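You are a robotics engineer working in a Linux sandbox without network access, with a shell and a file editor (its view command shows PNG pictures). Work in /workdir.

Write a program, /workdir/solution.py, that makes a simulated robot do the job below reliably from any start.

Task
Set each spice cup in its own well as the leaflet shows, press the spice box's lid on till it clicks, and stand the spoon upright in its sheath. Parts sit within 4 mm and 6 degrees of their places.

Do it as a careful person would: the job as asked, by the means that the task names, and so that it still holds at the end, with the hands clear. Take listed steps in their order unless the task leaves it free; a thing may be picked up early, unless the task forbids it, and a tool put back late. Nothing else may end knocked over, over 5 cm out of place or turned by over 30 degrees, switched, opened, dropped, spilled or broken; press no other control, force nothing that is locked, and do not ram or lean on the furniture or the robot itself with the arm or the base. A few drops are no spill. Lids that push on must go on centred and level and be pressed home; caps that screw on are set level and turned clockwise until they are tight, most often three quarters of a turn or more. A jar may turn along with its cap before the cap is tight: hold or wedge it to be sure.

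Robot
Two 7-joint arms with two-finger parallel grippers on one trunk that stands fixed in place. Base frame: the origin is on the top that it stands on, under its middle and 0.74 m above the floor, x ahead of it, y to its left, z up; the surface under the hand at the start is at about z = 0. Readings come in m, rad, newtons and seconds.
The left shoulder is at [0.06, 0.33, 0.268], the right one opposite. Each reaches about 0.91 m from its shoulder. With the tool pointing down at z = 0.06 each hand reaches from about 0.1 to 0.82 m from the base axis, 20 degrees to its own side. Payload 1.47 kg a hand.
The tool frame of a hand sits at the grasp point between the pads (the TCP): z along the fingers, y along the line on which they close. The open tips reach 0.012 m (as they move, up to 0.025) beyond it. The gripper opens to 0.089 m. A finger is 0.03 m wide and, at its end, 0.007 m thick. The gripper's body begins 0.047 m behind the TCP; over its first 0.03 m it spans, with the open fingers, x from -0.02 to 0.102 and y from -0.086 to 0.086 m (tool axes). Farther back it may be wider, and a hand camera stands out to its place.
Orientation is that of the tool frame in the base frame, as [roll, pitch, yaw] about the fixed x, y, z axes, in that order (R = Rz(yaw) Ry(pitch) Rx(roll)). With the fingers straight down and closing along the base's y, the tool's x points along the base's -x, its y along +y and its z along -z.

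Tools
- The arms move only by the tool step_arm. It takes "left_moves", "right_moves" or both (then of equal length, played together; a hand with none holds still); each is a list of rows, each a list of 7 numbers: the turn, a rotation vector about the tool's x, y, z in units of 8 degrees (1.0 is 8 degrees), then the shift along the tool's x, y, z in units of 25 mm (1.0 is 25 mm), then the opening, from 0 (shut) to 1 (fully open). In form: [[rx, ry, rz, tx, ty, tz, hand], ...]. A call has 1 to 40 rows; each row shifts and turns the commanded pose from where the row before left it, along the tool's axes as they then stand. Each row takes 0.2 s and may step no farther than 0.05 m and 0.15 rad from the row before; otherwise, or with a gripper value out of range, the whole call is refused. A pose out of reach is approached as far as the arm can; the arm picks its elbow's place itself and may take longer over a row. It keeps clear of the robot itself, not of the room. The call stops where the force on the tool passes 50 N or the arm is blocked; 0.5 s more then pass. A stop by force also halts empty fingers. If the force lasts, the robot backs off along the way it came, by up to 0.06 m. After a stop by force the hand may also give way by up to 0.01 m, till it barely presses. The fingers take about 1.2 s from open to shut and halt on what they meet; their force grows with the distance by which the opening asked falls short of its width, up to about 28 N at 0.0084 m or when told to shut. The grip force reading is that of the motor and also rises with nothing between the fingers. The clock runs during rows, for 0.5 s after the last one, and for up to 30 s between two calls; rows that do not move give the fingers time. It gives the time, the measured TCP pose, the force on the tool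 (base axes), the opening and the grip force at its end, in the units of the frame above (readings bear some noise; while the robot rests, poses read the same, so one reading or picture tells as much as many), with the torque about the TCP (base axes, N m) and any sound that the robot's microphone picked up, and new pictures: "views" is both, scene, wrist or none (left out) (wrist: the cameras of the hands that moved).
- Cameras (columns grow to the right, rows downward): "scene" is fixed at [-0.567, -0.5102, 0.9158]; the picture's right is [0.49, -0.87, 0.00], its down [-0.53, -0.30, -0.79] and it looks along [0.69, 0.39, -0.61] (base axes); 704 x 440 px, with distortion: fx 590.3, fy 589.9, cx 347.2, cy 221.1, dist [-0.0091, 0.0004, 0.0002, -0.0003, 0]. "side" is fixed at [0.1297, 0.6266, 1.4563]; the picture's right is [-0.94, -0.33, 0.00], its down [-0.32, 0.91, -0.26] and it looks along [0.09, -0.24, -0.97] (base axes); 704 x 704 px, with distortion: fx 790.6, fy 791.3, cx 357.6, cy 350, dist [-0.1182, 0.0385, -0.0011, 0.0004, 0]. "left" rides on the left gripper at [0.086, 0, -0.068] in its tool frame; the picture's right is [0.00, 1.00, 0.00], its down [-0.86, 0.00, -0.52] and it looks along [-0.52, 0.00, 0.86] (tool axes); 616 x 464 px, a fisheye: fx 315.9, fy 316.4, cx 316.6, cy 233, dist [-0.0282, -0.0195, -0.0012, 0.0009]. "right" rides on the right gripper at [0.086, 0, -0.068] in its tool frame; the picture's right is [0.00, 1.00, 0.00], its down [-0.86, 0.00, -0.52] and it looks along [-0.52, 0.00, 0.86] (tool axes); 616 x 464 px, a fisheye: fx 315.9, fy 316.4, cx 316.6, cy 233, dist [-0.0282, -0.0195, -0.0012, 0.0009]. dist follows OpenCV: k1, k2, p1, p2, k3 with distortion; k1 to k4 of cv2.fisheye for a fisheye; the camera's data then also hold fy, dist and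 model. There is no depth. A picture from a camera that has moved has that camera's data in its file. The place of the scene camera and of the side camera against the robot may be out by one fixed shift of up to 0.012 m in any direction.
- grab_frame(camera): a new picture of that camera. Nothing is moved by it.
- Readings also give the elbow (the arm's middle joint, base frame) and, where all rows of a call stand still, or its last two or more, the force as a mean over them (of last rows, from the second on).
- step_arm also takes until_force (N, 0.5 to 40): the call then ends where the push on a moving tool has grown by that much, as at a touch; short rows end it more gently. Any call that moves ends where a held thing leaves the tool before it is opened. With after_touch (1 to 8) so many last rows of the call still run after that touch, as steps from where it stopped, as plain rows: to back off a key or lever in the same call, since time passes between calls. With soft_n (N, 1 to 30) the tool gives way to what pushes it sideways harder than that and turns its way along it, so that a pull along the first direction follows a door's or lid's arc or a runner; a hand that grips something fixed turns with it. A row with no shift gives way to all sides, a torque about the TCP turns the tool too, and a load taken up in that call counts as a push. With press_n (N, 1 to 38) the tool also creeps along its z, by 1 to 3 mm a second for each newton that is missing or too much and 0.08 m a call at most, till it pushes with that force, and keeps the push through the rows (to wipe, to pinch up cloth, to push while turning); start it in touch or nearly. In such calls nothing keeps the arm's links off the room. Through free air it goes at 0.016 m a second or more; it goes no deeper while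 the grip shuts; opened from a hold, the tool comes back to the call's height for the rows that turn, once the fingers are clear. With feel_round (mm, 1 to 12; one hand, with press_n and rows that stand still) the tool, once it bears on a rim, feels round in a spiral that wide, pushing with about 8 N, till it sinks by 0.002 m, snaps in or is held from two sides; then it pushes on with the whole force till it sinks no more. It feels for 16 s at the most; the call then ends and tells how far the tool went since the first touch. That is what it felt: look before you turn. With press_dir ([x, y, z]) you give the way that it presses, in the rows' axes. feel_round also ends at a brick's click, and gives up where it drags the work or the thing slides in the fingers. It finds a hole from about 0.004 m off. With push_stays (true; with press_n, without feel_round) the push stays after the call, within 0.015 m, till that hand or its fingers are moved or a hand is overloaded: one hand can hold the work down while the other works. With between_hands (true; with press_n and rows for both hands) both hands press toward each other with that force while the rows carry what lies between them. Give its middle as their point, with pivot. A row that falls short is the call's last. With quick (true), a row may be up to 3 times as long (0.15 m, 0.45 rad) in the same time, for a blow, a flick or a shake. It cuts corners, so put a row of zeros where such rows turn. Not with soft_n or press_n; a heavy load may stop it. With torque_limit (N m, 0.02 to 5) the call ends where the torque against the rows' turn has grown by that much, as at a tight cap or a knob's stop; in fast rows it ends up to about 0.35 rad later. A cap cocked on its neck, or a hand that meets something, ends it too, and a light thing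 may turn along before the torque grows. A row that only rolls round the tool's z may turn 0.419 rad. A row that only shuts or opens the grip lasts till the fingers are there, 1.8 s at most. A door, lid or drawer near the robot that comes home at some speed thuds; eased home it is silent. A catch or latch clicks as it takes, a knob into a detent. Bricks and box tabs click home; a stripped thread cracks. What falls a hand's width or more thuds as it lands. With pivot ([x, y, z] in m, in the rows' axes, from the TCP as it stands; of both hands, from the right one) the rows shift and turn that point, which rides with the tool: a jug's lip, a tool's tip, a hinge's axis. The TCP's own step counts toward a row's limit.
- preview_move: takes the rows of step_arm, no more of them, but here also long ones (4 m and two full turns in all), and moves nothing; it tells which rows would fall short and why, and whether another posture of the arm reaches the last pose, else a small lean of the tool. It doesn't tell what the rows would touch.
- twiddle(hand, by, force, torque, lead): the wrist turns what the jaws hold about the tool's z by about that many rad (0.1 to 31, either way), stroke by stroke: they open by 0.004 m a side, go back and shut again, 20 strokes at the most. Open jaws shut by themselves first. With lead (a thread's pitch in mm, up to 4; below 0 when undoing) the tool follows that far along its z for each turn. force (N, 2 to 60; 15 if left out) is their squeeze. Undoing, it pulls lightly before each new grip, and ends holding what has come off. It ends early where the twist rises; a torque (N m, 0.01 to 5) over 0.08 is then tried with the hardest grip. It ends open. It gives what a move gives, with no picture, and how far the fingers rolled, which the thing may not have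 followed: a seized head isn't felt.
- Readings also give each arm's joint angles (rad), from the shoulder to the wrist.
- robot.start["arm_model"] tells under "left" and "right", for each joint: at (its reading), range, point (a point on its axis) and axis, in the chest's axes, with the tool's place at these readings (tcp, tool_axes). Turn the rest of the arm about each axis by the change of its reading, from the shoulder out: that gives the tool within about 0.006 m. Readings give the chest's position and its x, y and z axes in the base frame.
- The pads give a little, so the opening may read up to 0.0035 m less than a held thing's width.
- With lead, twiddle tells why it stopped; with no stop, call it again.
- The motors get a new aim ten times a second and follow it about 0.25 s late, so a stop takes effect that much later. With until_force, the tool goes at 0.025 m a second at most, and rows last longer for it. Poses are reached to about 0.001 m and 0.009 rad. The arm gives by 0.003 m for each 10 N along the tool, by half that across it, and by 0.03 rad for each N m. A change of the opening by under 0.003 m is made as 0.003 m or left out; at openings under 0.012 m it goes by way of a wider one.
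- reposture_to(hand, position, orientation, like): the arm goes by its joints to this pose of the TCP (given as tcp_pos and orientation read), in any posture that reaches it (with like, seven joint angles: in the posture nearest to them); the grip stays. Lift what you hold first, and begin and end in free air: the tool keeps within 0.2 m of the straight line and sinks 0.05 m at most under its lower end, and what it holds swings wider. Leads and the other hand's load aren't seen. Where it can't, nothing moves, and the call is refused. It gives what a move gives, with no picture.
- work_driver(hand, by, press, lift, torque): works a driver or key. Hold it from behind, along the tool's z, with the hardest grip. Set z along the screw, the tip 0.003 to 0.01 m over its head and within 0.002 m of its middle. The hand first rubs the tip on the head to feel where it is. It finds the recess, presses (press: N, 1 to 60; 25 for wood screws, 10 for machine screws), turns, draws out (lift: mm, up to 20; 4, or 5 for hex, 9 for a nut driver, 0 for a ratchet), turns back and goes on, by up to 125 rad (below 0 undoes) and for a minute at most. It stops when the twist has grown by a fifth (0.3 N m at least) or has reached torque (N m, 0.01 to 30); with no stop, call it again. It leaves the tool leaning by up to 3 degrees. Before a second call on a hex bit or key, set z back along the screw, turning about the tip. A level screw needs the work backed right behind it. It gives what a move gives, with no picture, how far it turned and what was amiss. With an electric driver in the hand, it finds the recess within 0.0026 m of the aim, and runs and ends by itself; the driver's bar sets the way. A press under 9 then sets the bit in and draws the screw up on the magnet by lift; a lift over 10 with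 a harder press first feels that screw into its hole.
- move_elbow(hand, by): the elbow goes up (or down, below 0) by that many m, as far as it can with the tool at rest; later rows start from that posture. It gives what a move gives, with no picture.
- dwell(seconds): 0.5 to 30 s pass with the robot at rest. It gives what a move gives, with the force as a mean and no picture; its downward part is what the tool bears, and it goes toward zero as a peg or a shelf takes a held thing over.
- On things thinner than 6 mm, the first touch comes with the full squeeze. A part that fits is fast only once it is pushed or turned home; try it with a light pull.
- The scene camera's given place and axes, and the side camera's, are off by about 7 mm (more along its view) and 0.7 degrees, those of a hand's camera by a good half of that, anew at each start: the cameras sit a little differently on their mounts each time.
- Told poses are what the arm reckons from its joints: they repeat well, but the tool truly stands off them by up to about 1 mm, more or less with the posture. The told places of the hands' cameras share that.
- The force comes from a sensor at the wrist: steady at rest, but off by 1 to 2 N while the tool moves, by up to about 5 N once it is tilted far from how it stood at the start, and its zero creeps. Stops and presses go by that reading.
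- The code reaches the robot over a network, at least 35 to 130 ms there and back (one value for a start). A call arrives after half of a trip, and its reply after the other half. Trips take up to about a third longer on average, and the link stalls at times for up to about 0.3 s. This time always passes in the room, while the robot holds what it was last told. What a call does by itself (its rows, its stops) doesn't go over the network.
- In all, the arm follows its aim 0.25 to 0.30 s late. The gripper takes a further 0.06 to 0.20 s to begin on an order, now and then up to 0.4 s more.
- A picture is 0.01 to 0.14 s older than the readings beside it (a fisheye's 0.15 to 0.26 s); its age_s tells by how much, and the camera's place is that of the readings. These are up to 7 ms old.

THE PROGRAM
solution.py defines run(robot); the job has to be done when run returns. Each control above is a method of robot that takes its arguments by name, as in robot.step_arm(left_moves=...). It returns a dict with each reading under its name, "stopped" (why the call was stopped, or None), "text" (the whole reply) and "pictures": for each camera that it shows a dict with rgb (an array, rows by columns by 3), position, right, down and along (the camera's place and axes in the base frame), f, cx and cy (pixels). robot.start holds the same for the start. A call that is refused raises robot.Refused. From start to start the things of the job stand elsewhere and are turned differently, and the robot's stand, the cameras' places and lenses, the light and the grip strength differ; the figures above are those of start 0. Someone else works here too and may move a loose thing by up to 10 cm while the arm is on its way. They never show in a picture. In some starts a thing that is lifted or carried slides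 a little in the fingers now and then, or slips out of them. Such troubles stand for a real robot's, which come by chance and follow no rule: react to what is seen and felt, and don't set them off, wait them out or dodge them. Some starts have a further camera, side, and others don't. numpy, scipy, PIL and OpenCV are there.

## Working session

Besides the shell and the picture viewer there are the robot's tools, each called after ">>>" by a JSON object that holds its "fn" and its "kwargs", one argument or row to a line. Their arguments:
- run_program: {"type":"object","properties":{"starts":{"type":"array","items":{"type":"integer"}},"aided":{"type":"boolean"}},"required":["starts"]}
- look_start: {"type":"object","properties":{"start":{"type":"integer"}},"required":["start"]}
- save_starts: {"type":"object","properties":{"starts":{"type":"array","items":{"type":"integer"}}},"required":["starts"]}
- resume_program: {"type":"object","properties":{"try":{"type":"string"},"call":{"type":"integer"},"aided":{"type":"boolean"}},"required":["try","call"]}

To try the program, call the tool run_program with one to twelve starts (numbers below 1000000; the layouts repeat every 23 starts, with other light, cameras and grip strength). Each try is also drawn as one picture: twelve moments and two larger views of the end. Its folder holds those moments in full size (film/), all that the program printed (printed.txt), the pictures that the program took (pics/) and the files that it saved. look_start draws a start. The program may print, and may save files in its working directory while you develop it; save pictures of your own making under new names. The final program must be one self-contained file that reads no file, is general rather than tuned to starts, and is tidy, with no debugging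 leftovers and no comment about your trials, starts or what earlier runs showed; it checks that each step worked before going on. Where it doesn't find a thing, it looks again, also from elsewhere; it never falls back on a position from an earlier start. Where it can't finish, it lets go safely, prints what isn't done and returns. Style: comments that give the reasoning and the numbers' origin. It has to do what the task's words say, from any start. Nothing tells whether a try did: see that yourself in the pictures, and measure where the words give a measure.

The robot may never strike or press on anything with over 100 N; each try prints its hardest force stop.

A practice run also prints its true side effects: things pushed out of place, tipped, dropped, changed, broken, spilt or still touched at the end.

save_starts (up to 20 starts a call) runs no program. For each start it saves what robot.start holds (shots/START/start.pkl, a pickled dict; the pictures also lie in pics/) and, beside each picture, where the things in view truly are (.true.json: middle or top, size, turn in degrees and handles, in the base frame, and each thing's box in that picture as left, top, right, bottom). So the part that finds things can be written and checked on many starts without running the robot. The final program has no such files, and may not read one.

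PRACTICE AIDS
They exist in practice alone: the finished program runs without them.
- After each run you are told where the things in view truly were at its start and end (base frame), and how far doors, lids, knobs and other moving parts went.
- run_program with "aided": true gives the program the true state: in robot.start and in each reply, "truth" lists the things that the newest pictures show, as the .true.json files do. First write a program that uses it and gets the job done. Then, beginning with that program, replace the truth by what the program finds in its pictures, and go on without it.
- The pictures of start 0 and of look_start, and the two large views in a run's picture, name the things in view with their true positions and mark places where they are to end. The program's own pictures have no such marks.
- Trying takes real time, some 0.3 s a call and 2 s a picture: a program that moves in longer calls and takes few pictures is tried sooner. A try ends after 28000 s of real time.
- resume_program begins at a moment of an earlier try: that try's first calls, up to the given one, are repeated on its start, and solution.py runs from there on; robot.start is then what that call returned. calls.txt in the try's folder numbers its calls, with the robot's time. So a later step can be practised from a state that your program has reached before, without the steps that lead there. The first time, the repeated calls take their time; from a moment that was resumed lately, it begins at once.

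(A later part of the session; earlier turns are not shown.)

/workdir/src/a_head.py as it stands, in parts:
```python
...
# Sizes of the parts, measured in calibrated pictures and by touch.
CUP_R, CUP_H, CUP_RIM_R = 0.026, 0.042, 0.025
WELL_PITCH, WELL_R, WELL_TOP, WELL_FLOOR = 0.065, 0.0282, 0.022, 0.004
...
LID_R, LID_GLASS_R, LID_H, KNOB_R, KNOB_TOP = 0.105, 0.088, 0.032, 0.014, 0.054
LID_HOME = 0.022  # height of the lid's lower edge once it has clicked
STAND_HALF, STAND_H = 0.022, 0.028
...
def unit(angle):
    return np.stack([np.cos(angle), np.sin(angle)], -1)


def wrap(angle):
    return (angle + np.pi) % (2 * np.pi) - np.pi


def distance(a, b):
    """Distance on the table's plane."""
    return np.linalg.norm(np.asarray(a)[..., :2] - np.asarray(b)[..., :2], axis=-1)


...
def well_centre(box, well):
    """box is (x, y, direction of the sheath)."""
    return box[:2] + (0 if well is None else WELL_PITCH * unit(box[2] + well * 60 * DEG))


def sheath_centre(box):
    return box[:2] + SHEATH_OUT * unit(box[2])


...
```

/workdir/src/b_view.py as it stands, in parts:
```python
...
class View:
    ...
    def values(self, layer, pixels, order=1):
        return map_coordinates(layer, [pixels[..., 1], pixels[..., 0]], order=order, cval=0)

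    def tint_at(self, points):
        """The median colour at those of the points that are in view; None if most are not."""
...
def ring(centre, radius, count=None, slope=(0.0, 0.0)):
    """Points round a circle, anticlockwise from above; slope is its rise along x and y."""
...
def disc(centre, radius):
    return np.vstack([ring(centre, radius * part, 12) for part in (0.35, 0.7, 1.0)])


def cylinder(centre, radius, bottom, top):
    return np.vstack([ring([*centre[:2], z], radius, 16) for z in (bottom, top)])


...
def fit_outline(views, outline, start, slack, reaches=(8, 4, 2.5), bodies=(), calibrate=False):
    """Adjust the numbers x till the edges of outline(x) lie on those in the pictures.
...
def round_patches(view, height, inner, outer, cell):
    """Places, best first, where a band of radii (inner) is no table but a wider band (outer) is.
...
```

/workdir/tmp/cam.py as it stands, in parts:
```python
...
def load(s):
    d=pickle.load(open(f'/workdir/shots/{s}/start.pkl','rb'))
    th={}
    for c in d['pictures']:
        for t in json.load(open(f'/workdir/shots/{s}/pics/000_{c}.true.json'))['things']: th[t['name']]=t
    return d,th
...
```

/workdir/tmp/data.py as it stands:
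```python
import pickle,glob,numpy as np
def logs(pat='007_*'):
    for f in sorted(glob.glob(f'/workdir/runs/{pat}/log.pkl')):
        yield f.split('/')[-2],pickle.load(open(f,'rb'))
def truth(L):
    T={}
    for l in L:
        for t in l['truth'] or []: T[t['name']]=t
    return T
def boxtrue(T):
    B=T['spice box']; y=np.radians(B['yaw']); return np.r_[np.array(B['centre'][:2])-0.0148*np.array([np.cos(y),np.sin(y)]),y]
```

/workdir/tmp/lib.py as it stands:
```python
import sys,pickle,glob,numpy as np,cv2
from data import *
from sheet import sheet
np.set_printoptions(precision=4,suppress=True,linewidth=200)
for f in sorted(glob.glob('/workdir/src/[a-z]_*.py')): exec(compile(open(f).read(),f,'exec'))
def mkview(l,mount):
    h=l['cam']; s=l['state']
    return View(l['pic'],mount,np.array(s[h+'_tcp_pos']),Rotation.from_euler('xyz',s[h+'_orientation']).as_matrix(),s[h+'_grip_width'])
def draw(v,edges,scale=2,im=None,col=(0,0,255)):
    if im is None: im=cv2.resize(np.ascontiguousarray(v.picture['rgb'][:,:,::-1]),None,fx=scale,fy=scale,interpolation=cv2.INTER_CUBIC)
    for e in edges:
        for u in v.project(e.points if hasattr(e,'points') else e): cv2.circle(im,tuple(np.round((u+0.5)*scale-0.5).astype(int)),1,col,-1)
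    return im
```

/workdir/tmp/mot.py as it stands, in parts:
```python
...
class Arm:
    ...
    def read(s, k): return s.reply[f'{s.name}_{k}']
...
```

```bash
cd /workdir && cat tmp/mot.py tmp/e4.py tmp/t1.py
```

```text
import numpy as np, cv2, pickle
from collections import namedtuple
from scipy.spatial.transform import Rotation
Pose = namedtuple('Pose', 'x y z yaw lean', defaults=[0.0])
def unit(a): return np.stack([np.cos(a), np.sin(a)], -1)
def wrap(a): return (a + np.pi) % (2*np.pi) - np.pi
def tool_axes(yaw, lean):
    c, s = np.cos(yaw), np.sin(yaw)
    return np.array([[c, s, 0], [s, -c, 0], [0, 0, -1.]]) @ Rotation.from_rotvec([0, -lean, 0]).as_matrix()
class Arm:
    def __init__(s, robot, name, log):
        s.robot, s.name, s.log = robot, name, log
        s.reply = robot.start; s.opening = 1.0
        m = robot.start['arm_model'][name]
        s.shoulder = np.array(m['point'][0]) + robot.start['chest position']
        s.sign = -np.sign(m['axis'][0][2])
    def read(s, k): return s.reply[f'{s.name}_{k}']
    @property
    def tcp(s): return np.array(s.read('tcp_pos'))
    @property
    def axes(s): return Rotation.from_euler('xyz', s.read('orientation')).as_matrix()
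    def polar(s, p):
        d = np.array(p[:2]) - s.shoulder[:2]; h = np.arctan2(d[1], d[0])
        return np.array([h, np.hypot(*d), p[2], wrap(p[3]-h), p[4]])
    def at(s, h, r, z, twist=0, lean=0):
        return Pose(*(s.shoulder[:2] + r*unit(h)), z, h+twist, lean)
    @property
    def pose(s):
        R = s.axes
        return Pose(*s.tcp, np.arctan2(R[0,1], -R[1,1]), np.arcsin(-R[2,0]))
    def arc(s, goal, step=0.04):
        a, b = s.polar(s.pose), s.polar(goal)
        j7 = s.sign*s.read('joint angles')[6]; a[3] = j7 + wrap(a[3]-j7)
        d = b-a
        length = np.sqrt((d[0]*max(a[1], b[1]))**2 + d[1]**2 + d[2]**2)
        n = int(np.ceil(max(1, length/step, np.hypot(d[0]+d[3], d[4])/0.13)))
        return [s.at(*(a + d*t)) for t in np.arange(1, n+1)/n]
    def rows(s, poses):
        p, R = s.tcp, s.axes; out = []
        for g in poses:
            q, Q = np.array(g[:3]), tool_axes(g.yaw, g.lean)
            out.append([*(Rotation.from_matrix(R.T@Q).as_rotvec()/np.radians(8)), *(R.T@(q-p)/0.025), s.opening]); p, R = q, Q
        return np.array(out).tolist()
    def go(s, goal, step=0.04):
        rows = s.rows(s.arc(goal, step))
        for i in range(0, len(rows), 40):
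            s.reply = s.robot.step_arm(**{s.name+'_moves': rows[i:i+40]})
        print(s.name, np.round(goal,3), 'err', np.round((s.tcp-goal[:3])*1e3,1), 'J', s.read('joint angles'), 'el', s.read('elbow'), s.reply['stopped'])
    def posture(s, g):
        h, r, z, tw, lean = s.polar(g)
        lean *= np.cos(tw)
        wr = r + 0.247*np.sin(lean) - 0.076*np.cos(lean); wz = z + 0.247*np.cos(lean) + 0.076*np.sin(lean) - s.shoulder[2]
        d = np.hypot(wr, wz); a, b = np.hypot(0.293, 0.0525), np.hypot(0.3425, 0.0775)
        A = np.arccos(np.clip((a*a+d*d-b*b)/(2*a*d), -1, 1)); B = np.arccos(np.clip((a*a+b*b-d*d)/(2*a*b), -1, 1))
        oa, ob = np.arctan2(0.0525, 0.293), np.arctan2(0.0775, 0.3425)
        j2 = np.pi/2 - np.arctan2(wz, wr) - A - oa; j4 = np.pi - B + oa + ob
        return [-s.sign*h, j2, 0, j4, 0, np.pi - j2 - j4 + lean, s.sign*tw]
    def square_up(s):
        g = s.pose; q = s.posture(g)
        s.reply = s.robot.reposture_to(hand=s.name, position=list(s.read('tcp_pos')), orientation=list(s.read('orientation')), like=[float(x) for x in q])
        print('  square', np.round(q,3), s.read('joint angles'), s.reply['time'])
    def look(s, tag):
        s.reply = s.robot.step_arm(**{s.name+'_moves': [[0]*6+[s.opening]]}, views='wrist')
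        s.log.append(dict(tag=tag, cam=s.name, pic=s.reply['pictures'][s.name], state={k:v for k,v in s.reply.items() if k not in ('pictures','truth')}, truth=s.reply.get('truth')))
def run(robot):
    global print
    f=open('out.txt','w'); import builtins; print=lambda *a: builtins.print(*a,file=f,flush=True)
    log=[]; L,R=Arm(robot,'left',log),Arm(robot,'right',log); D=np.radians
    T={t['name']:t for t in robot.start['truth']}
    def upd():
        for t in log[-1]['truth']: T[t['name']]=t
    for a in (R,L):
        a.go(a.pose._replace(z=max(0.33,a.pose.z)))
        a.go(a.at(D(30),0.28,0.34)); a.square_up()
    for a,ps in ((R,[(50,0.42,-16),(80,0.33,-8)]),(L,[(30,0.28,0),(30,0.48,-16),(-5,0.5,-16),(-40,0.4,-16),(-65,0.28,0)])):
        for h,r,ln in ps:
            a.go(a.at(D(h),r,0.33,0,D(ln))); a.look('survey'); upd()
        B=T['spice box']; c=np.array(B['centre'][:2])-0.0148*unit(D(B['yaw']))
        hd=a.polar([*c,0,0,0])[0]
        a.go(Pose(*c,0.25,hd))
        for tw,z in ((0,0.2),(80,0.15),(-80,0.15)):
            a.go(Pose(*(c+0.015*unit(hd+D(tw))),z,hd+D(tw))); a.look('box'); upd()
        a.square_up()
        cups=[t for n,t in T.items() if 'cup' in n and (t['centre'][1]>0)==(a is L) and a.polar([*t['centre'],0,0])[1]>0.22 and np.hypot(*t['centre'][:2])>0.17 and t['centre'][0]-t['centre'][1]<0.36]
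        for t in cups[:3]:
            hd=a.polar([*t['centre'],0,0])[0]
            a.go(Pose(*t['centre'][:2],0.15,hd+0.3*a.sign*0)); a.look('cup '+t['name']); upd()
        near=[t for n,t in T.items() if 'cup' in n and a.polar([*t['centre'],0,0])[1]<0.2 and np.hypot(*t['centre'][:2])>0.2]
        for t in near[:2]:
            hd,r=a.polar([*t['centre'],0,0])[:2]; ln=max(0,(0.225-r)/0.255)
            a.go(a.at(hd,0.28,0.2)); a.square_up()
            a.go(a.at(hd,r+0.07*np.sin(ln),0.04+0.07*np.cos(ln),0,ln)); a.look('leancup '+t['name']); upd()
            a.go(a.at(hd,0.28,0.2))
        if a is R and robot.start['right_tcp_pos'][1]<-0.3:
            t=T['leaflet']; yw=D(t['yaw']); ex=unit(yw); ey=unit(yw+np.pi/2); b=np.array(t['centre'][:2])-ey*0.0965
            for u,v in ((0.1,0.05),(-0.1,0.05)):
                a.go(Pose(*(b+ex*u-ey*0.1),0.2,yw+np.pi/2,-0.3)); a.go(Pose(*(b+ex*u-ey*0.05),0.16,yw+np.pi/2,-0.9)); a.look('leaflet')
            a.go(Pose(*(b+ex*u-ey*0.1),0.2,yw+np.pi/2,-0.3))
        if a is L:
            a.go(a.pose._replace(z=0.2))
            t=T['spice box lid']; hd=a.polar([*t['centre'],0,0])[0]
            a.go(Pose(*t['centre'][:2],0.16,hd+0.8)); a.look('lid'); upd()
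            t=T['spice spoon']; hd=a.polar([*t['centre'],0,0])[0]
            for tw in (45,-45):
                a.go(Pose(*t['centre'][:2],0.16,hd+D(tw))); a.look('spoon'); upd()
        a.go(a.pose._replace(z=0.22))
        a.go(a.at(D(30),0.28,0.34))
    pickle.dump(log,open('log.pkl','wb'))
from lib import *
# geometry refinement: all box views of a hand, free geometry
def outline(x):
    b=x[:3]; pitch,wr,wz,rr,rz,so,hr,sr=x[3:11]
    E=[Edge(ring([*b[:2],wz],wr,42),'grey','step')]+[Edge(ring([*(b[:2]+pitch*unit(b[2]+k*60*DEG)),wz],wr,42),'grey','step') for k in range(6)]
    s=b[:2]+so*unit(b[2])
    return E+[Edge(ring([*b[:2],rz],rr,120),'white','ridge'),Edge(ring([*s,0.04],hr,32),'grey','rise')]
out=[];M={}
for name,L in logs():
    T=truth(L); b=boxtrue(T)
    for h in ('left','right'):
        m=np.zeros(6); V=[mkview(l,m) for l in L if l['cam']==h and l['tag']=='box']
        x0=np.r_[b,0.065,0.0282,0.022,0.099,0.031,0.122,0.0085,0.011,m]
        f=fit_outline(V,outline,x0,[.005,.005,.05]+[1e-6]*8+[.004]*3+[.007]*3,(10,6,3),calibrate=True)
        f=fit_outline(V,outline,f.x,[.005,.005,.05]+[.003]*8+[.004]*3+[.007]*3,(3,2.5,2.5),calibrate=True)
        print(name,h,(f.x[:3]-b)*1e3,f.x[3:10]*1e3,(f.x[11:]*1e3).round(1),round(f.quality,2)); out.append(f.x[3:10])
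print(np.median(out,0)*1e3,np.std(out,0)*1e3)
```

```bash
cd /workdir && cat tmp/showlog.py tmp/sheet.py && python tmp/showlog.py runs/007_start46 4 0.6 survey box && python -c "
import pickle
for r in ['005_start0','007_start46']:
    L=pickle.load(open(f'runs/{r}/log.pkl','rb')); print([(l['tag'],l['cam'][0]) for l in L])
print(L[0]['state']['text'])
print(L[0]['pic'].keys())
"
```

```text
import sys,pickle,cv2
from sheet import sheet
L=pickle.load(open(sys.argv[1]+'/log.pkl','rb')); tags=sys.argv[4:]
ims=[]
for i,l in enumerate(L):
    if l['tag'] in tags or str(i) in tags or not tags:
        im=l['pic']['rgb'][:,:,::-1].copy(); cv2.putText(im,f"{i} {l['tag']}",(5,25),0,0.8,(0,255,255),2); ims.append(im)
sheet(ims,'/workdir/tmp/a.png',int(sys.argv[2]),float(sys.argv[3]))
import sys, cv2, numpy as np, glob
def sheet(ims,out,cols=3,scale=1.0):
    if scale!=1: ims=[cv2.resize(i,None,fx=scale,fy=scale,interpolation=cv2.INTER_AREA if scale<1 else cv2.INTER_CUBIC) for i in ims]
    h=max(i.shape[0] for i in ims); w=max(i.shape[1] for i in ims)
    ims=[cv2.copyMakeBorder(i,0,h-i.shape[0],0,w-i.shape[1],0) for i in ims]
    while len(ims)%cols: ims.append(ims[0]*0)
    cv2.imwrite(out,np.vstack([np.hstack(ims[i:i+cols]) for i in range(0,len(ims),cols)]))
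if __name__=='__main__':
    fs=sys.argv[4:]
    ims=[]
    for f in fs:
        im=cv2.imread(f); cv2.putText(im,f.split('/')[-1][:-4],(5,20),0,0.6,(0,255,255),2); ims.append(im)
    sheet(ims,sys.argv[1],int(sys.argv[2]),float(sys.argv[3]))
[('open1', 'l'), ('open0.75', 'l'), ('open0.6', 'l'), ('open0.25', 'l'), ('open0.0', 'l'), ('hover', 'l'), ('pregrasp', 'l'), ('held0', 'l'), ('held', 'l'), ('overwell', 'l'), ('seated', 'l'), ('released', 'l'), ('after', 'l'), ('lidhover', 'l'), ('lidpre', 'l'), ('lidheld', 'l'), ('lidover', 'l'), ('lidtouch', 'l'), ('lidon', 'l'), ('spoonhover', 'l'), ('spoonpre', 'l'), ('spoonheld0', 'l'), ('spoonheld', 'l'), ('spoonover', 'l'), ('spoonin', 'l')]
[('survey', 'r'), ('survey', 'r'), ('box', 'r'), ('box', 'r'), ('box', 'r'), ('leaflet', 'r'), ('leaflet', 'r'), ('survey', 'l'), ('survey', 'l'), ('survey', 'l'), ('survey', 'l'), ('survey', 'l'), ('box', 'l'), ('box', 'l'), ('box', 'l'), ('cup cardamom cup', 'l'), ('cup coriander cup', 'l'), ('leancup salt cup', 'l'), ('leancup cumin cup', 'l'), ('lid', 'l'), ('spoon', 'l'), ('spoon', 'l')]
time: 19.2
left_tcp_pos: [0.3027, 0.4704, 0.3399]
left_orientation: [-3.142, 0.0, 0.527]
left_force: [0.1, -0.1, -0.1]
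left_mean force: [0.22, -0.06, -0.01]
left_torque: [0.02, 0.01, 0.0]
left_grip_width: 0.0888
left_gripper_force: 0.1
left_joint angles: [-0.49, -0.675, -0.023, 2.304, -0.016, 1.511, 0.019]
left_elbow: [-0.066, 0.2639, 0.5302]
right_tcp_pos: [0.3298, -0.0084, 0.3296]
right_orientation: [3.141, -0.277, 0.876]
right_force: [-0.3, 0.0, 0.1]
right_mean force: [-0.37, -0.14, 0.21]
right_torque: [0.0, -0.04, -0.01]
right_grip_width: 0.0888
right_gripper_force: 0.0
right_joint angles: [0.674, -0.428, 0.166, 2.244, 0.093, 1.044, -0.079]
right_elbow: [-0.004, -0.37, 0.5561]
right joints allow a turn about the tool's z of: [3.84, -3.84]
chest position: [0.0001, 0.0001, 0.2679]
chest axes: [[1.0, 0.0, 0.0], [0.0, 1.0, 0.0], [0.0, 0.0, 1.0]]
dict_keys(['position', 'right', 'down', 'along', 'f', 'cx', 'cy', 'fy', 'dist', 'model', 'age_s', 'rgb'])
```

View /workdir/tmp/a.png

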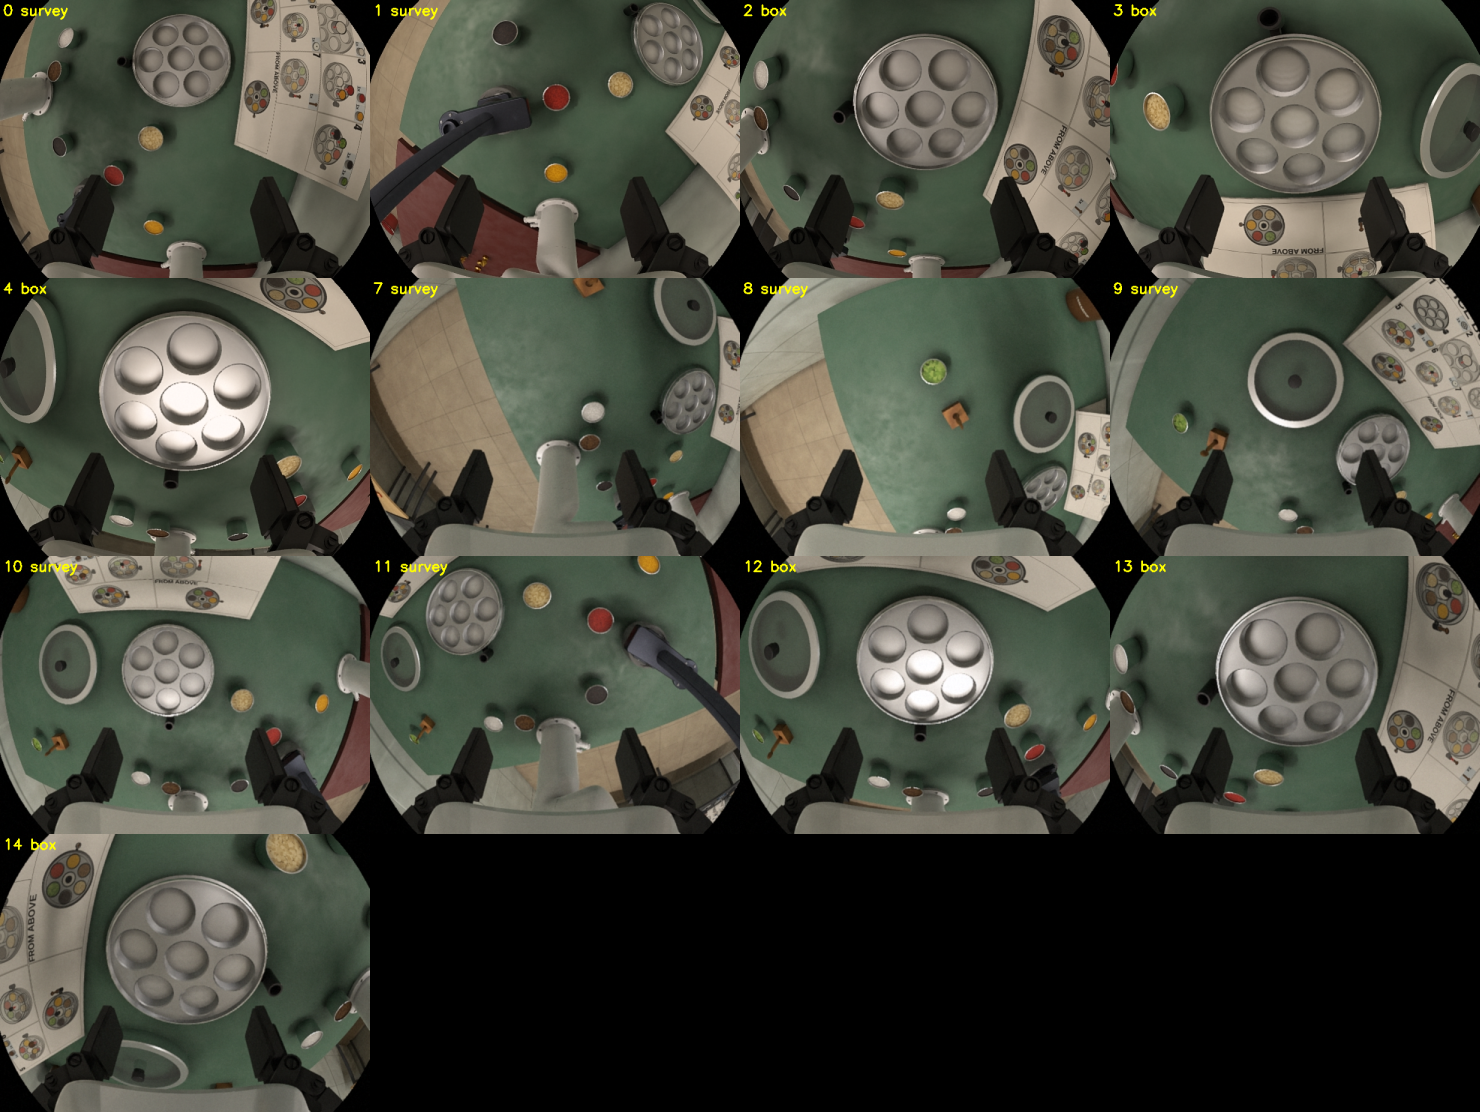

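```bash
cd /workdir && python tmp/showlog.py runs/005_start0 4 0.6 hover pregrasp held overwell seated released after lidhover lidpre lidheld lidover lidon spoonhover spoonpre spoonheld spoonover
```

```text
(no output)
```

View /workdir/tmp/a.png

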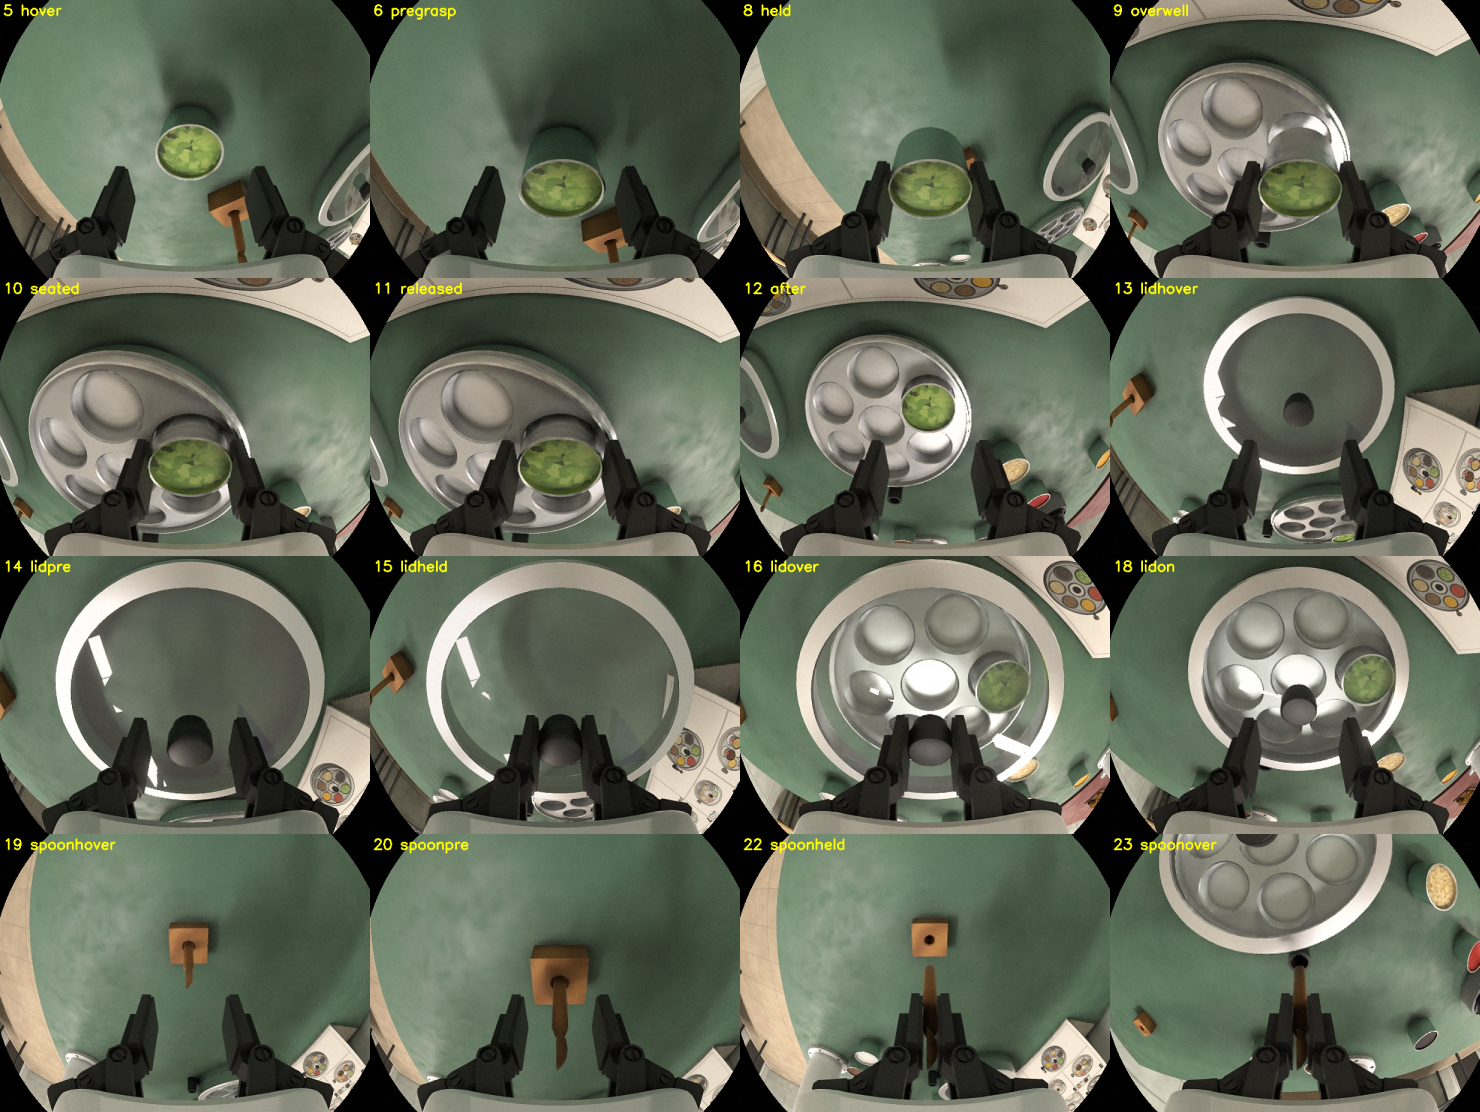

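```bash
cd /workdir/tmp && cat > t2.py <<'E'
from lib import *
from multiprocessing import Pool
names='pitch wr wz rr rz so hr sz cupr lidr lidin lidz'.split()
g0=np.array([0.0645,0.028,0.022,0.098,0.031,0.1215,0.0085,0.04,0.025,0.104,0.088,0.032])
def job(a):
    name,L,h=a
    T=truth(L); b0=boxtrue(T)
    cups=[np.array(t['centre'][:2]) for n,t in T.items() if n.endswith('cup') and 'salt' not in n]
    lid=np.array(T['spice box lid']['centre'][:2])
    def outline(x):
        b=x[:3]; pitch,wr,wz,rr,rz,so,hr,sz,cr,lr,li,lz=x[3:15]
        E=[Edge(ring([*b[:2],wz],wr,42),'grey','step')]+[Edge(ring([*(b[:2]+pitch*unit(b[2]+k*60*DEG)),wz],wr,42),'grey','step') for k in range(6)]
        s=b[:2]+so*unit(b[2])
        E+=[Edge(ring([*b[:2],rz],rr,120),'white','ridge'),Edge(ring([*s,sz],hr,32),'grey','rise')]
        E+=[Edge(ring([*c,0.042],cr,48),'white','ridge') for c in cups]
        E+=[Edge(ring([*lid,lz],lr,120),'white','fall'),Edge(ring([*lid,lz],li,120),'white','rise')]
        return E
    m=np.zeros(6); V=[mkview(l,m) for l in L if l['cam']==h and l['tag'].split()[0] in('box','survey','cup','lid','leancup')]
    x0=np.r_[b0,g0,m]
    f=fit_outline(V,outline,x0,[.001,.001,.02]+[1e-6]*12+[.004]*3+[.007]*3,(8,5,3),calibrate=True)
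    f=fit_outline(V,outline,f.x,[.001,.001,.02]+[.003]*12+[.004]*3+[.007]*3,(3,2.5,2.5),calibrate=True)
    print(name[-2:],h[0],((f.x[:3]-b0)*1e3).round(1),(f.x[3:15]*1e3).round(1),(f.x[15:]*1e3).round(1),round(f.quality,2),flush=True); return f.x[3:15]
if __name__=='__main__':
    out=Pool(8).map(job,[(n,L,h) for n,L in logs() for h in('left',)])
    print(dict(zip(names,(np.median(out,0)*1e3).round(2))),np.std(out,0)*1e3)
E
nproc; time OMP_NUM_THREADS=1 python t2.py; python - <<'E'
import sys; sys.path.insert(0,'/workdir/tmp')
from data import *
n,L=next(logs()); T=truth(L)
for k in ('spice box','spice box lid','salt cup','spice spoon','spoon stand'): print(T[k])
E
```

```text
2
48 l [ 0.1 -1.5  1.4] [ 64.   27.9  21.9  97.6  30.3 120.9   8.1  40.9  25.  102.6  87.8  31.6] [ 2.1 -0.   0.4 -1.   0.5 -3.9] 0.82
49 l [ 0.5  0.1 -7.3] [ 64.1  27.9  21.5  97.7  29.9 121.1   8.1  40.4  25.4 102.7  87.8  31.1] [ 1.7  1.3  3.9 -1.4  1.3 -3.1] 0.87
46 l [ 0.4 -0.9 -4.7] [ 63.9  27.8  22.3  97.5  30.5 121.    7.9  40.9  25.4 102.5  87.6  32.1] [ 4.7  0.8 -9.4 -0.4  2.2  2.6] 0.8
47 l [ 0.3 -1.   1.8] [ 64.   27.8  23.   97.5  31.2 120.7   8.2  41.8  25.3 102.2  87.7  32.7] [-3.1 -0.4  2.2 -8.5 -5.3  2.1] 0.85
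51 l [ 0.4 -0.7 -3.2] [ 64.   27.9  22.3  97.6  30.6 121.    8.2  41.   25.4 102.6  87.4  31.7] [-3.7  1.9  1.1 -4.3  1.6  2.6] 0.83
53 l [-0.7  0.4  2.8] [ 64.1  27.7  21.7  97.6  30.5 120.8   7.9  40.9  25.4 102.6  87.9  31.6] [ 0.4 -1.9 -0.2 -4.8  0.9 -3. ] 0.83
50 l [ 1.  -0.2  0.4] [ 63.9  27.8  23.1  97.6  31.5 121.1   8.   41.6  25.5 103.6  87.   32.5] [-2.1  3.6 -3.6 -8.4 -6.   2.2] 0.79
52 l [-1.   0.   1.3] [ 64.1  27.9  21.8  97.6  30.1 121.1   8.1  40.5  25.3 102.5  87.8  31.4] [-0.4  0.8 -0.7  1.   2.2 -5. ] 0.84
{'pitch': np.float64(63.99), 'wr': np.float64(27.84), 'wz': np.float64(22.09), 'rr': np.float64(97.58), 'rz': np.float64(30.52), 'so': np.float64(120.99), 'hr': np.float64(8.09), 'sz': np.float64(40.91), 'cupr': np.float64(25.38), 'lidr': np.float64(102.58), 'lidin': np.float64(87.74), 'lidz': np.float64(31.64)} [0.0819 0.0761 0.5597 0.0549 0.4874 0.1275 0.104  0.4644 0.1512 0.3857 0.2707 0.5075]
{'name': 'spice box', 'centre': [0.392, 0.109, 0.02], 'size': [0.235, 0.206, 0.04], 'yaw': 142.0, 'tilt': 0, 'foot_top_z': [0.0, 0.04]}
{'name': 'spice box lid', 'centre': [0.598, 0.287, 0.027], 'size': [0.21, 0.21, 0.054], 'yaw': -136.0, 'tilt': 0, 'foot_top_z': [0.0, 0.054]}
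{'name': 'salt cup', 'centre': [0.242, 0.343, 0.021], 'size': [0.052, 0.051, 0.042], 'yaw': -137.0, 'tilt': 0, 'foot_top_z': [0.0, 0.042]}
{'name': 'spice spoon', 'centre': [0.474, 0.497, 0.055], 'size': [0.019, 0.01, 0.101], 'yaw': -118.0, 'tilt': 0, 'foot_top_z': [0.004, 0.105]}
{'name': 'spoon stand', 'centre': [0.474, 0.497, 0.014], 'size': [0.044, 0.044, 0.028], 'yaw': -118.0, 'tilt': 0, 'foot_top_z': [0.0, 0.028]}
real	0m10.753s
user	0m18.993s
sys	0m1.543s
```

```bash
cd /workdir
python - <<'E'
s=open('src/a_head.py').read()
a=s.index("CUP_R, CUP_H"); b=s.index("LID_HOME")
s=s[:a]+'''CUP_R, CUP_H, CUP_RIM_R = 0.026, 0.042, 0.0253
WELL_PITCH, WELL_R, WELL_TOP, WELL_FLOOR = 0.064, 0.0279, 0.022, 0.004
BOX_R, RIM_R, RIM_TOP = 0.103, 0.0976, 0.0305
SHEATH_OUT, SHEATH_R, SHEATH_HOLE_R, SHEATH_TOP = 0.121, 0.011, 0.0081, 0.0405
LID_R, LID_RING, LID_H, KNOB_R, KNOB_TOP = 0.105, (0.0877, 0.1026), 0.0317, 0.014, 0.054
'''+s[b:]
open('src/a_head.py','w').write(s)
E
cd tmp && cat > t3.py <<'E'
from lib import *
# calibrate all logs once, cache mounts
def box_outline(x):
    E=[Edge(ring([*well_centre(x,w),WELL_TOP],WELL_R),'grey','step') for w in (None,0,1,2,3,4,5)]
    return E+[Edge(ring([*x[:2],RIM_TOP],RIM_R),'white','ridge'),Edge(ring([*sheath_centre(x),SHEATH_TOP],SHEATH_HOLE_R),'grey','rise')]
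M={}
for name,L in logs():
    T=truth(L); b=boxtrue(T)
    for h in ('left','right'):
        m=np.zeros(6); V=[mkview(l,m) for l in L if l['cam']==h and l['tag']=='box']
        f=fit_outline(V,box_outline,np.r_[b+[.003,-.002,.03],m],[.01,.01,.1]+[.004]*3+[.007]*3,(10,6,3,2.5),calibrate=True)
        M[name,h]=f.x[3:]
        print(name,h[0],((f.x[:3]-b)*1e3).round(1),(f.x[3:]*1e3).round(1),round(f.quality,2))
pickle.dump(M,open('mounts.pkl','wb'))
E
python t3.py
```

```text
007_start46 l [ 0.3 -1.   1.8] [ 3.   0.4 -9.5 -1.1 10.  -1.6] 0.86
007_start46 r [-0.5  0.1 -7.5] [ 5.3  1.6  5.4  2.9  2.8 -1.4] 0.91
007_start47 l [ 0.4 -1.1  7.5] [ -4.   -1.7   2.7 -11.9  -0.8  -2.2] 0.88
007_start47 r [-1.3 -0.8 -3.5] [-2.3  1.  -0.4 -8.2  3.2  2.4] 0.84
007_start48 l [ 0.1 -1.5 -2. ] [ 1.7  0.1  0.4 -0.3  2.4 -0.2] 0.88
007_start48 r [-1.7 -0.2  1.6] [-0.4  3.5  0.9  5.4  2.3  0.3] 0.84
007_start49 l [  0.6   0.1 -10.5] [ 2.   1.9  3.7 -0.2 -0.5 -0.1] 0.88
007_start49 r [  0.4  -0.8 -12.1] [-0.7  0.3  2.9 -7.8 -2.4  2.5] 0.85
007_start50 l [ 1.2 -0.3  7. ] [-3.3  3.  -2.9 -7.9 -1.1 -2.3] 0.88
007_start50 r [-0.2 -1.  -5.3] [ 1.   2.1 -4.2 10.9  3.9  1.2] 0.87
007_start51 l [ 0.4 -0.7 -0.5] [-4.3  1.4  1.3 -5.4  4.7  1.1] 0.88
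007_start51 r [ -1.6  -0.5 -11.6] [ 1.7  0.3  4.6 -2.  -7.5  0.3] 0.87
007_start52 l [-1.1  0.1 -3.8] [-0.7  0.9 -0.7  0.4  2.8  0.5] 0.88
007_start52 r [-0.4  0.6 -6.7] [ 2.9 -1.9  1.1  1.9 -0.2  5.2] 0.86
007_start53 l [-0.8  0.7  4.2] [-0.7 -2.4  0.4 -7.6  2.5 -3.4] 0.88
007_start53 r [ 0.4 -0.8 -2.4] [ 0.9  3.1 -3.8 -0.2 -1.8  1.8] 0.85
```

```bash
cd /workdir && cat > src/c_find.py <<'E'

# --------------------------------------------------------------------------- finding the parts

FIXED = 1e-6  # the slack of a number that a fit must leave alone


def box_outline(box, filled=()):
    wells = [Edge(ring([*well_centre(box, well), WELL_TOP], WELL_R), "grey", "step")
             for well in WELLS.values() if well not in filled]
    return wells + [Edge(ring([*box[:2], RIM_TOP], RIM_R), "white", "ridge"),
                    Edge(ring([*sheath_centre(box), SHEATH_TOP], SHEATH_HOLE_R), "grey", "rise")]


def cup_outline(top):
    """top is the middle of the cup's rim and its slopes along x and y."""
    return [Edge(ring(top, CUP_RIM_R, 48, top[3:5]), "white", "ridge")]


def lid_outline(top):
    """top is the middle of the steel ring round the glass and its slopes along x and y."""
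    return [Edge(ring(top, radius, slope=top[3:5]), "white", kind)
            for radius, kind in zip(LID_RING, ("rise", "fall"))]


def stand_outline(stand):
    """The top face of the stand at (x, y, turn), less its corners."""
    sides = unit(stand[2] + np.arange(4) * np.pi / 2)[:, None]
    along = np.linspace(-0.8, 0.8, 12)[:, None] * sides[..., ::-1] * [-1, 1]
    points = (stand[:2] + STAND_HALF * (sides + along)).reshape(-1, 2)
    return [Edge(np.c_[points, np.full(len(points), STAND_H)], "red", "fall")]


def best_fit(fits, quality, shown=0.5):
    good = [fit for fit in fits if fit.quality > quality and fit.shown > shown]
    return max(good, key=lambda fit: fit.quality * fit.shown, default=None)


def fit_box(views, box, filled=(), bodies=(), reaches=(8, 4, 2.5)):
    cups = [cylinder(well_centre(box, well), CUP_R + 0.003, WELL_TOP, WELL_FLOOR + CUP_H)
            for well in filled]
    return fit_outline(views, lambda x: box_outline(x, filled), box, [0.01, 0.01, 0.1], reaches,
                       [*bodies, *cups])


def spot_box(view, filled=(), bodies=()):
    """Search the picture for a disc of the box's size with the black sheath at its side."""
    fits = []
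    for centre in round_patches(view, RIM_TOP, (0.05, 0.095), (0.108, 0.125), 0.004)[:3]:
        turns = np.arange(0, 360, 3) * DEG
        spots = centre + SHEATH_OUT * unit(turns)
        tints = [view.tint_at(disc([*spot, SHEATH_TOP], SHEATH_R)) for spot in spots]
        dark = np.array([0 if tint is None else -tint[2] for tint in tints])
        dark = gaussian_filter1d(dark, 1, mode="wrap")
        # The sheath has under 0.6 of the table's brightness.
        for turn in turns[(dark == maximum_filter(dark, 15, mode="wrap")) & (dark > 0.5)]:
            fit = fit_box([view], [*centre, turn], filled, bodies)
            tint = view.tint_at(disc([*sheath_centre(fit.x), SHEATH_TOP], SHEATH_R))
            if tint is not None and tint[2] < -0.5:
                fits.append(fit)
    return best_fit(fits, 0.6)


def fit_on_table(views, outline, centre, height, reaches=(6, 3, 2.5)):
    """Fit a round thing whose top is level at a known height."""
    return fit_outline(views, outline, [*centre[:2], height, 0, 0], [0.01, 0.01] + [FIXED] * 3,
                       reaches)


def spot_cups(view):
    """The cups that stand on the table, each as its fit and the colour of its spice."""
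    cups = []
    for centre in round_patches(view, CUP_H, (0, 0.022), (0.03, 0.04), 0.002):
        fit = fit_on_table([view], cup_outline, centre, CUP_H)
        tint = view.tint_at(disc(fit.x[:3], 0.6 * CUP_R))
        if tint is not None:
            cups.append((fit, tint))
    return cups


def spot_lid(view):
    places = round_patches(view, LID_H, LID_RING, (0.108, 0.125), 0.004)[:3]
    return best_fit([fit_on_table([view], lid_outline, at, LID_H) for at in places], 0.0, 0.0)
E
cd tmp && cat > t4.py <<'E'
from lib import *
import time
M=pickle.load(open('mounts.pkl','rb'))
for name,L in logs():
    T=truth(L); b=boxtrue(T); lid=np.array(T['spice box lid']['centre'])
    for i,l in enumerate(L):
        if l['tag'] not in ('survey','box'): continue
        t=time.time(); v=mkview(l,np.zeros(6)); f=spot_box(v); t=time.time()-t
        v=mkview(l,M[name,l['cam']]); g=spot_lid(v)
        s=f"{name[-2:]} {i:2d} {l['tag'][0]} d={distance(v.eye,b):.2f} "
        s+= f"{np.r_[(f.x[:2]-b[:2])*1e3,wrap(f.x[2]-b[2])/DEG].round(0)} q{f.quality:.2f} s{f.shown:.2f}" if f else '-'
        s+=f" {t:.1f}s | lid d={distance(v.eye,lid):.2f} "+(f"{distance(g.x,lid)*1e3:.1f} q{g.quality:.2f} s{g.shown:.2f}" if g else '-')
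        if name[-2:] in sys.argv[1:]: print(s)
E
python t4.py 46 47 48 50
```

```text
46  0 s d=0.07 [-4.  5. -1.] q0.76 s1.00 0.2s | lid d=0.34 273.2 q0.28 s1.00
46  1 s d=0.27 [-4.  2. -1.] q0.90 s1.00 0.2s | lid d=0.51 274.2 q0.38 s0.97
46  2 b d=0.10 - 0.2s | lid d=0.17 267.0 q0.24 s1.00
46  3 b d=0.10 - 0.1s | lid d=0.28 275.4 q0.15 s1.00
46  4 b d=0.10 - 0.2s | lid d=0.26 273.8 q0.22 s1.00
46  7 s d=0.41 - 0.4s | lid d=0.31 262.8 q0.47 s1.00
46  8 s d=0.52 - 0.3s | lid d=0.32 3.4 q0.86 s1.00
46  9 s d=0.28 - 0.2s | lid d=0.03 1.3 q1.00 s1.00
46 10 s d=0.07 - 0.2s | lid d=0.32 3.8 q0.85 s1.00
46 11 s d=0.22 - 0.2s | lid d=0.48 3.9 q0.80 s0.80
46 12 b d=0.11 - 0.2s | lid d=0.27 1.6 q0.75 s0.70
46 13 b d=0.11 - 0.1s | lid d=0.16 267.7 q0.23 s0.99
46 14 b d=0.11 - 0.1s | lid d=0.37 275.3 q0.23 s0.99
47  0 s d=0.11 [ 3.  1. -0.] q0.88 s1.00 0.2s | lid d=0.35 255.7 q0.28 s1.00
47  1 s d=0.28 [ 1.  1. -0.] q0.81 s0.81 0.2s | lid d=0.52 259.6 q0.48 s0.65
47  2 b d=0.10 [ 2.  1. -0.] q0.68 s1.00 0.3s | lid d=0.16 252.1 q0.23 s1.00
47  3 b d=0.10 [-2.  2. -0.] q0.60 s1.00 0.2s | lid d=0.29 251.5 q0.27 s1.00
47  4 b d=0.10 - 0.1s | lid d=0.22 256.4 q0.15 s1.00
47  6 s d=0.37 [ 8. -4.  1.] q0.79 s1.00 0.3s | lid d=0.31 247.9 q0.38 s1.00
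47  7 s d=0.48 - 0.3s | lid d=0.31 2.0 q0.82 s1.00
47  8 s d=0.27 - 0.2s | lid d=0.03 0.5 q1.00 s1.00
47  9 s d=0.12 [-1. -7.  0.] q0.85 s1.00 0.2s | lid d=0.32 2.6 q0.98 s1.00
47 10 s d=0.23 [-2. -5.  0.] q0.83 s1.00 0.2s | lid d=0.48 3.5 q0.77 s0.81
47 11 b d=0.10 [ 0. -6.  0.] q0.85 s1.00 0.3s | lid d=0.23 0.7 q0.81 s0.59
47 12 b d=0.10 [ 4. -3.  0.] q0.72 s1.00 0.2s | lid d=0.16 250.5 q0.31 s1.00
47 13 b d=0.10 [-4. -1.  0.] q0.69 s1.00 0.2s | lid d=0.34 253.9 q0.35 s1.00
48  0 s d=0.10 [-0.  1.  0.] q0.81 s1.00 0.2s | lid d=0.30 258.7 q0.28 s1.00
48  1 s d=0.23 [-2.  2.  0.] q0.85 s0.87 0.2s | lid d=0.48 262.9 q0.45 s0.74
48  2 b d=0.10 [-1.  2.  0.] q0.84 s1.00 0.1s | lid d=0.18 255.6 q0.23 s1.00
48  3 b d=0.10 [-4.  2.  0.] q0.83 s1.00 0.1s | lid d=0.31 256.3 q0.26 s1.00
48  4 b d=0.10 - 0.1s | lid d=0.21 260.0 q0.19 s1.00
48  6 s d=0.38 [-2.  1.  0.] q0.76 s1.00 0.3s | lid d=0.32 1.2 q0.74 s0.64
48  7 s d=0.50 - 0.3s | lid d=0.35 1.4 q0.82 s1.00
48  8 s d=0.31 - 0.2s | lid d=0.05 1.1 q1.00 s1.00
48  9 s d=0.12 [ 2. -0. -0.] q0.84 s1.00 0.2s | lid d=0.28 2.2 q0.85 s1.00
48 10 s d=0.19 [ 3. -2. -0.] q0.84 s1.00 0.2s | lid d=0.44 3.3 q0.76 s0.77
48 11 b d=0.10 [ 2.  0. -0.] q0.87 s1.00 0.1s | lid d=0.23 1.4 q0.77 s0.53
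48 12 b d=0.10 [-1.  0. -0.] q0.86 s1.00 0.2s | lid d=0.16 254.6 q0.33 s1.00
48 13 b d=0.10 [ 2. -3. -0.] q0.89 s1.00 0.2s | lid d=0.34 258.3 q0.32 s1.00
50  0 s d=0.12 - 0.2s | lid d=0.47 359.8 q0.30 s0.95
50  1 s d=0.31 [-8. -7. -0.] q0.60 s0.85 0.2s | lid d=0.65 362.5 q0.45 s0.68
50  2 b d=0.10 [-3. -1. -0.] q0.64 s1.00 0.1s | lid d=0.26 354.5 q0.24 s1.00
50  3 b d=0.10 - 0.2s | lid d=0.37 360.4 q0.17 s1.00
50  4 b d=0.10 - 0.1s | lid d=0.33 361.0 q0.24 s0.99
50  6 s d=0.38 [9. 4. 0.] q0.73 s1.00 0.2s | lid d=0.36 350.2 q0.45 s1.00
50  7 s d=0.47 - 0.3s | lid d=0.30 4.2 q0.82 s1.00
50  8 s d=0.24 - 0.2s | lid d=0.12 1.5 q0.97 s1.00
50  9 s d=0.11 [ 2. -8.  0.] q0.70 s1.00 0.2s | lid d=0.44 2.4 q0.87 s1.00
50 10 s d=0.26 [-4. -7.  0.] q0.63 s1.00 0.2s | lid d=0.61 361.5 q0.37 s1.00
50 11 b d=0.10 - 0.2s | lid d=0.33 358.3 q0.23 s1.00
50 12 b d=0.10 - 0.1s | lid d=0.26 354.9 q0.24 s0.99
50 13 b d=0.10 - 0.1s | lid d=0.44 355.8 q0.30 s0.99
```

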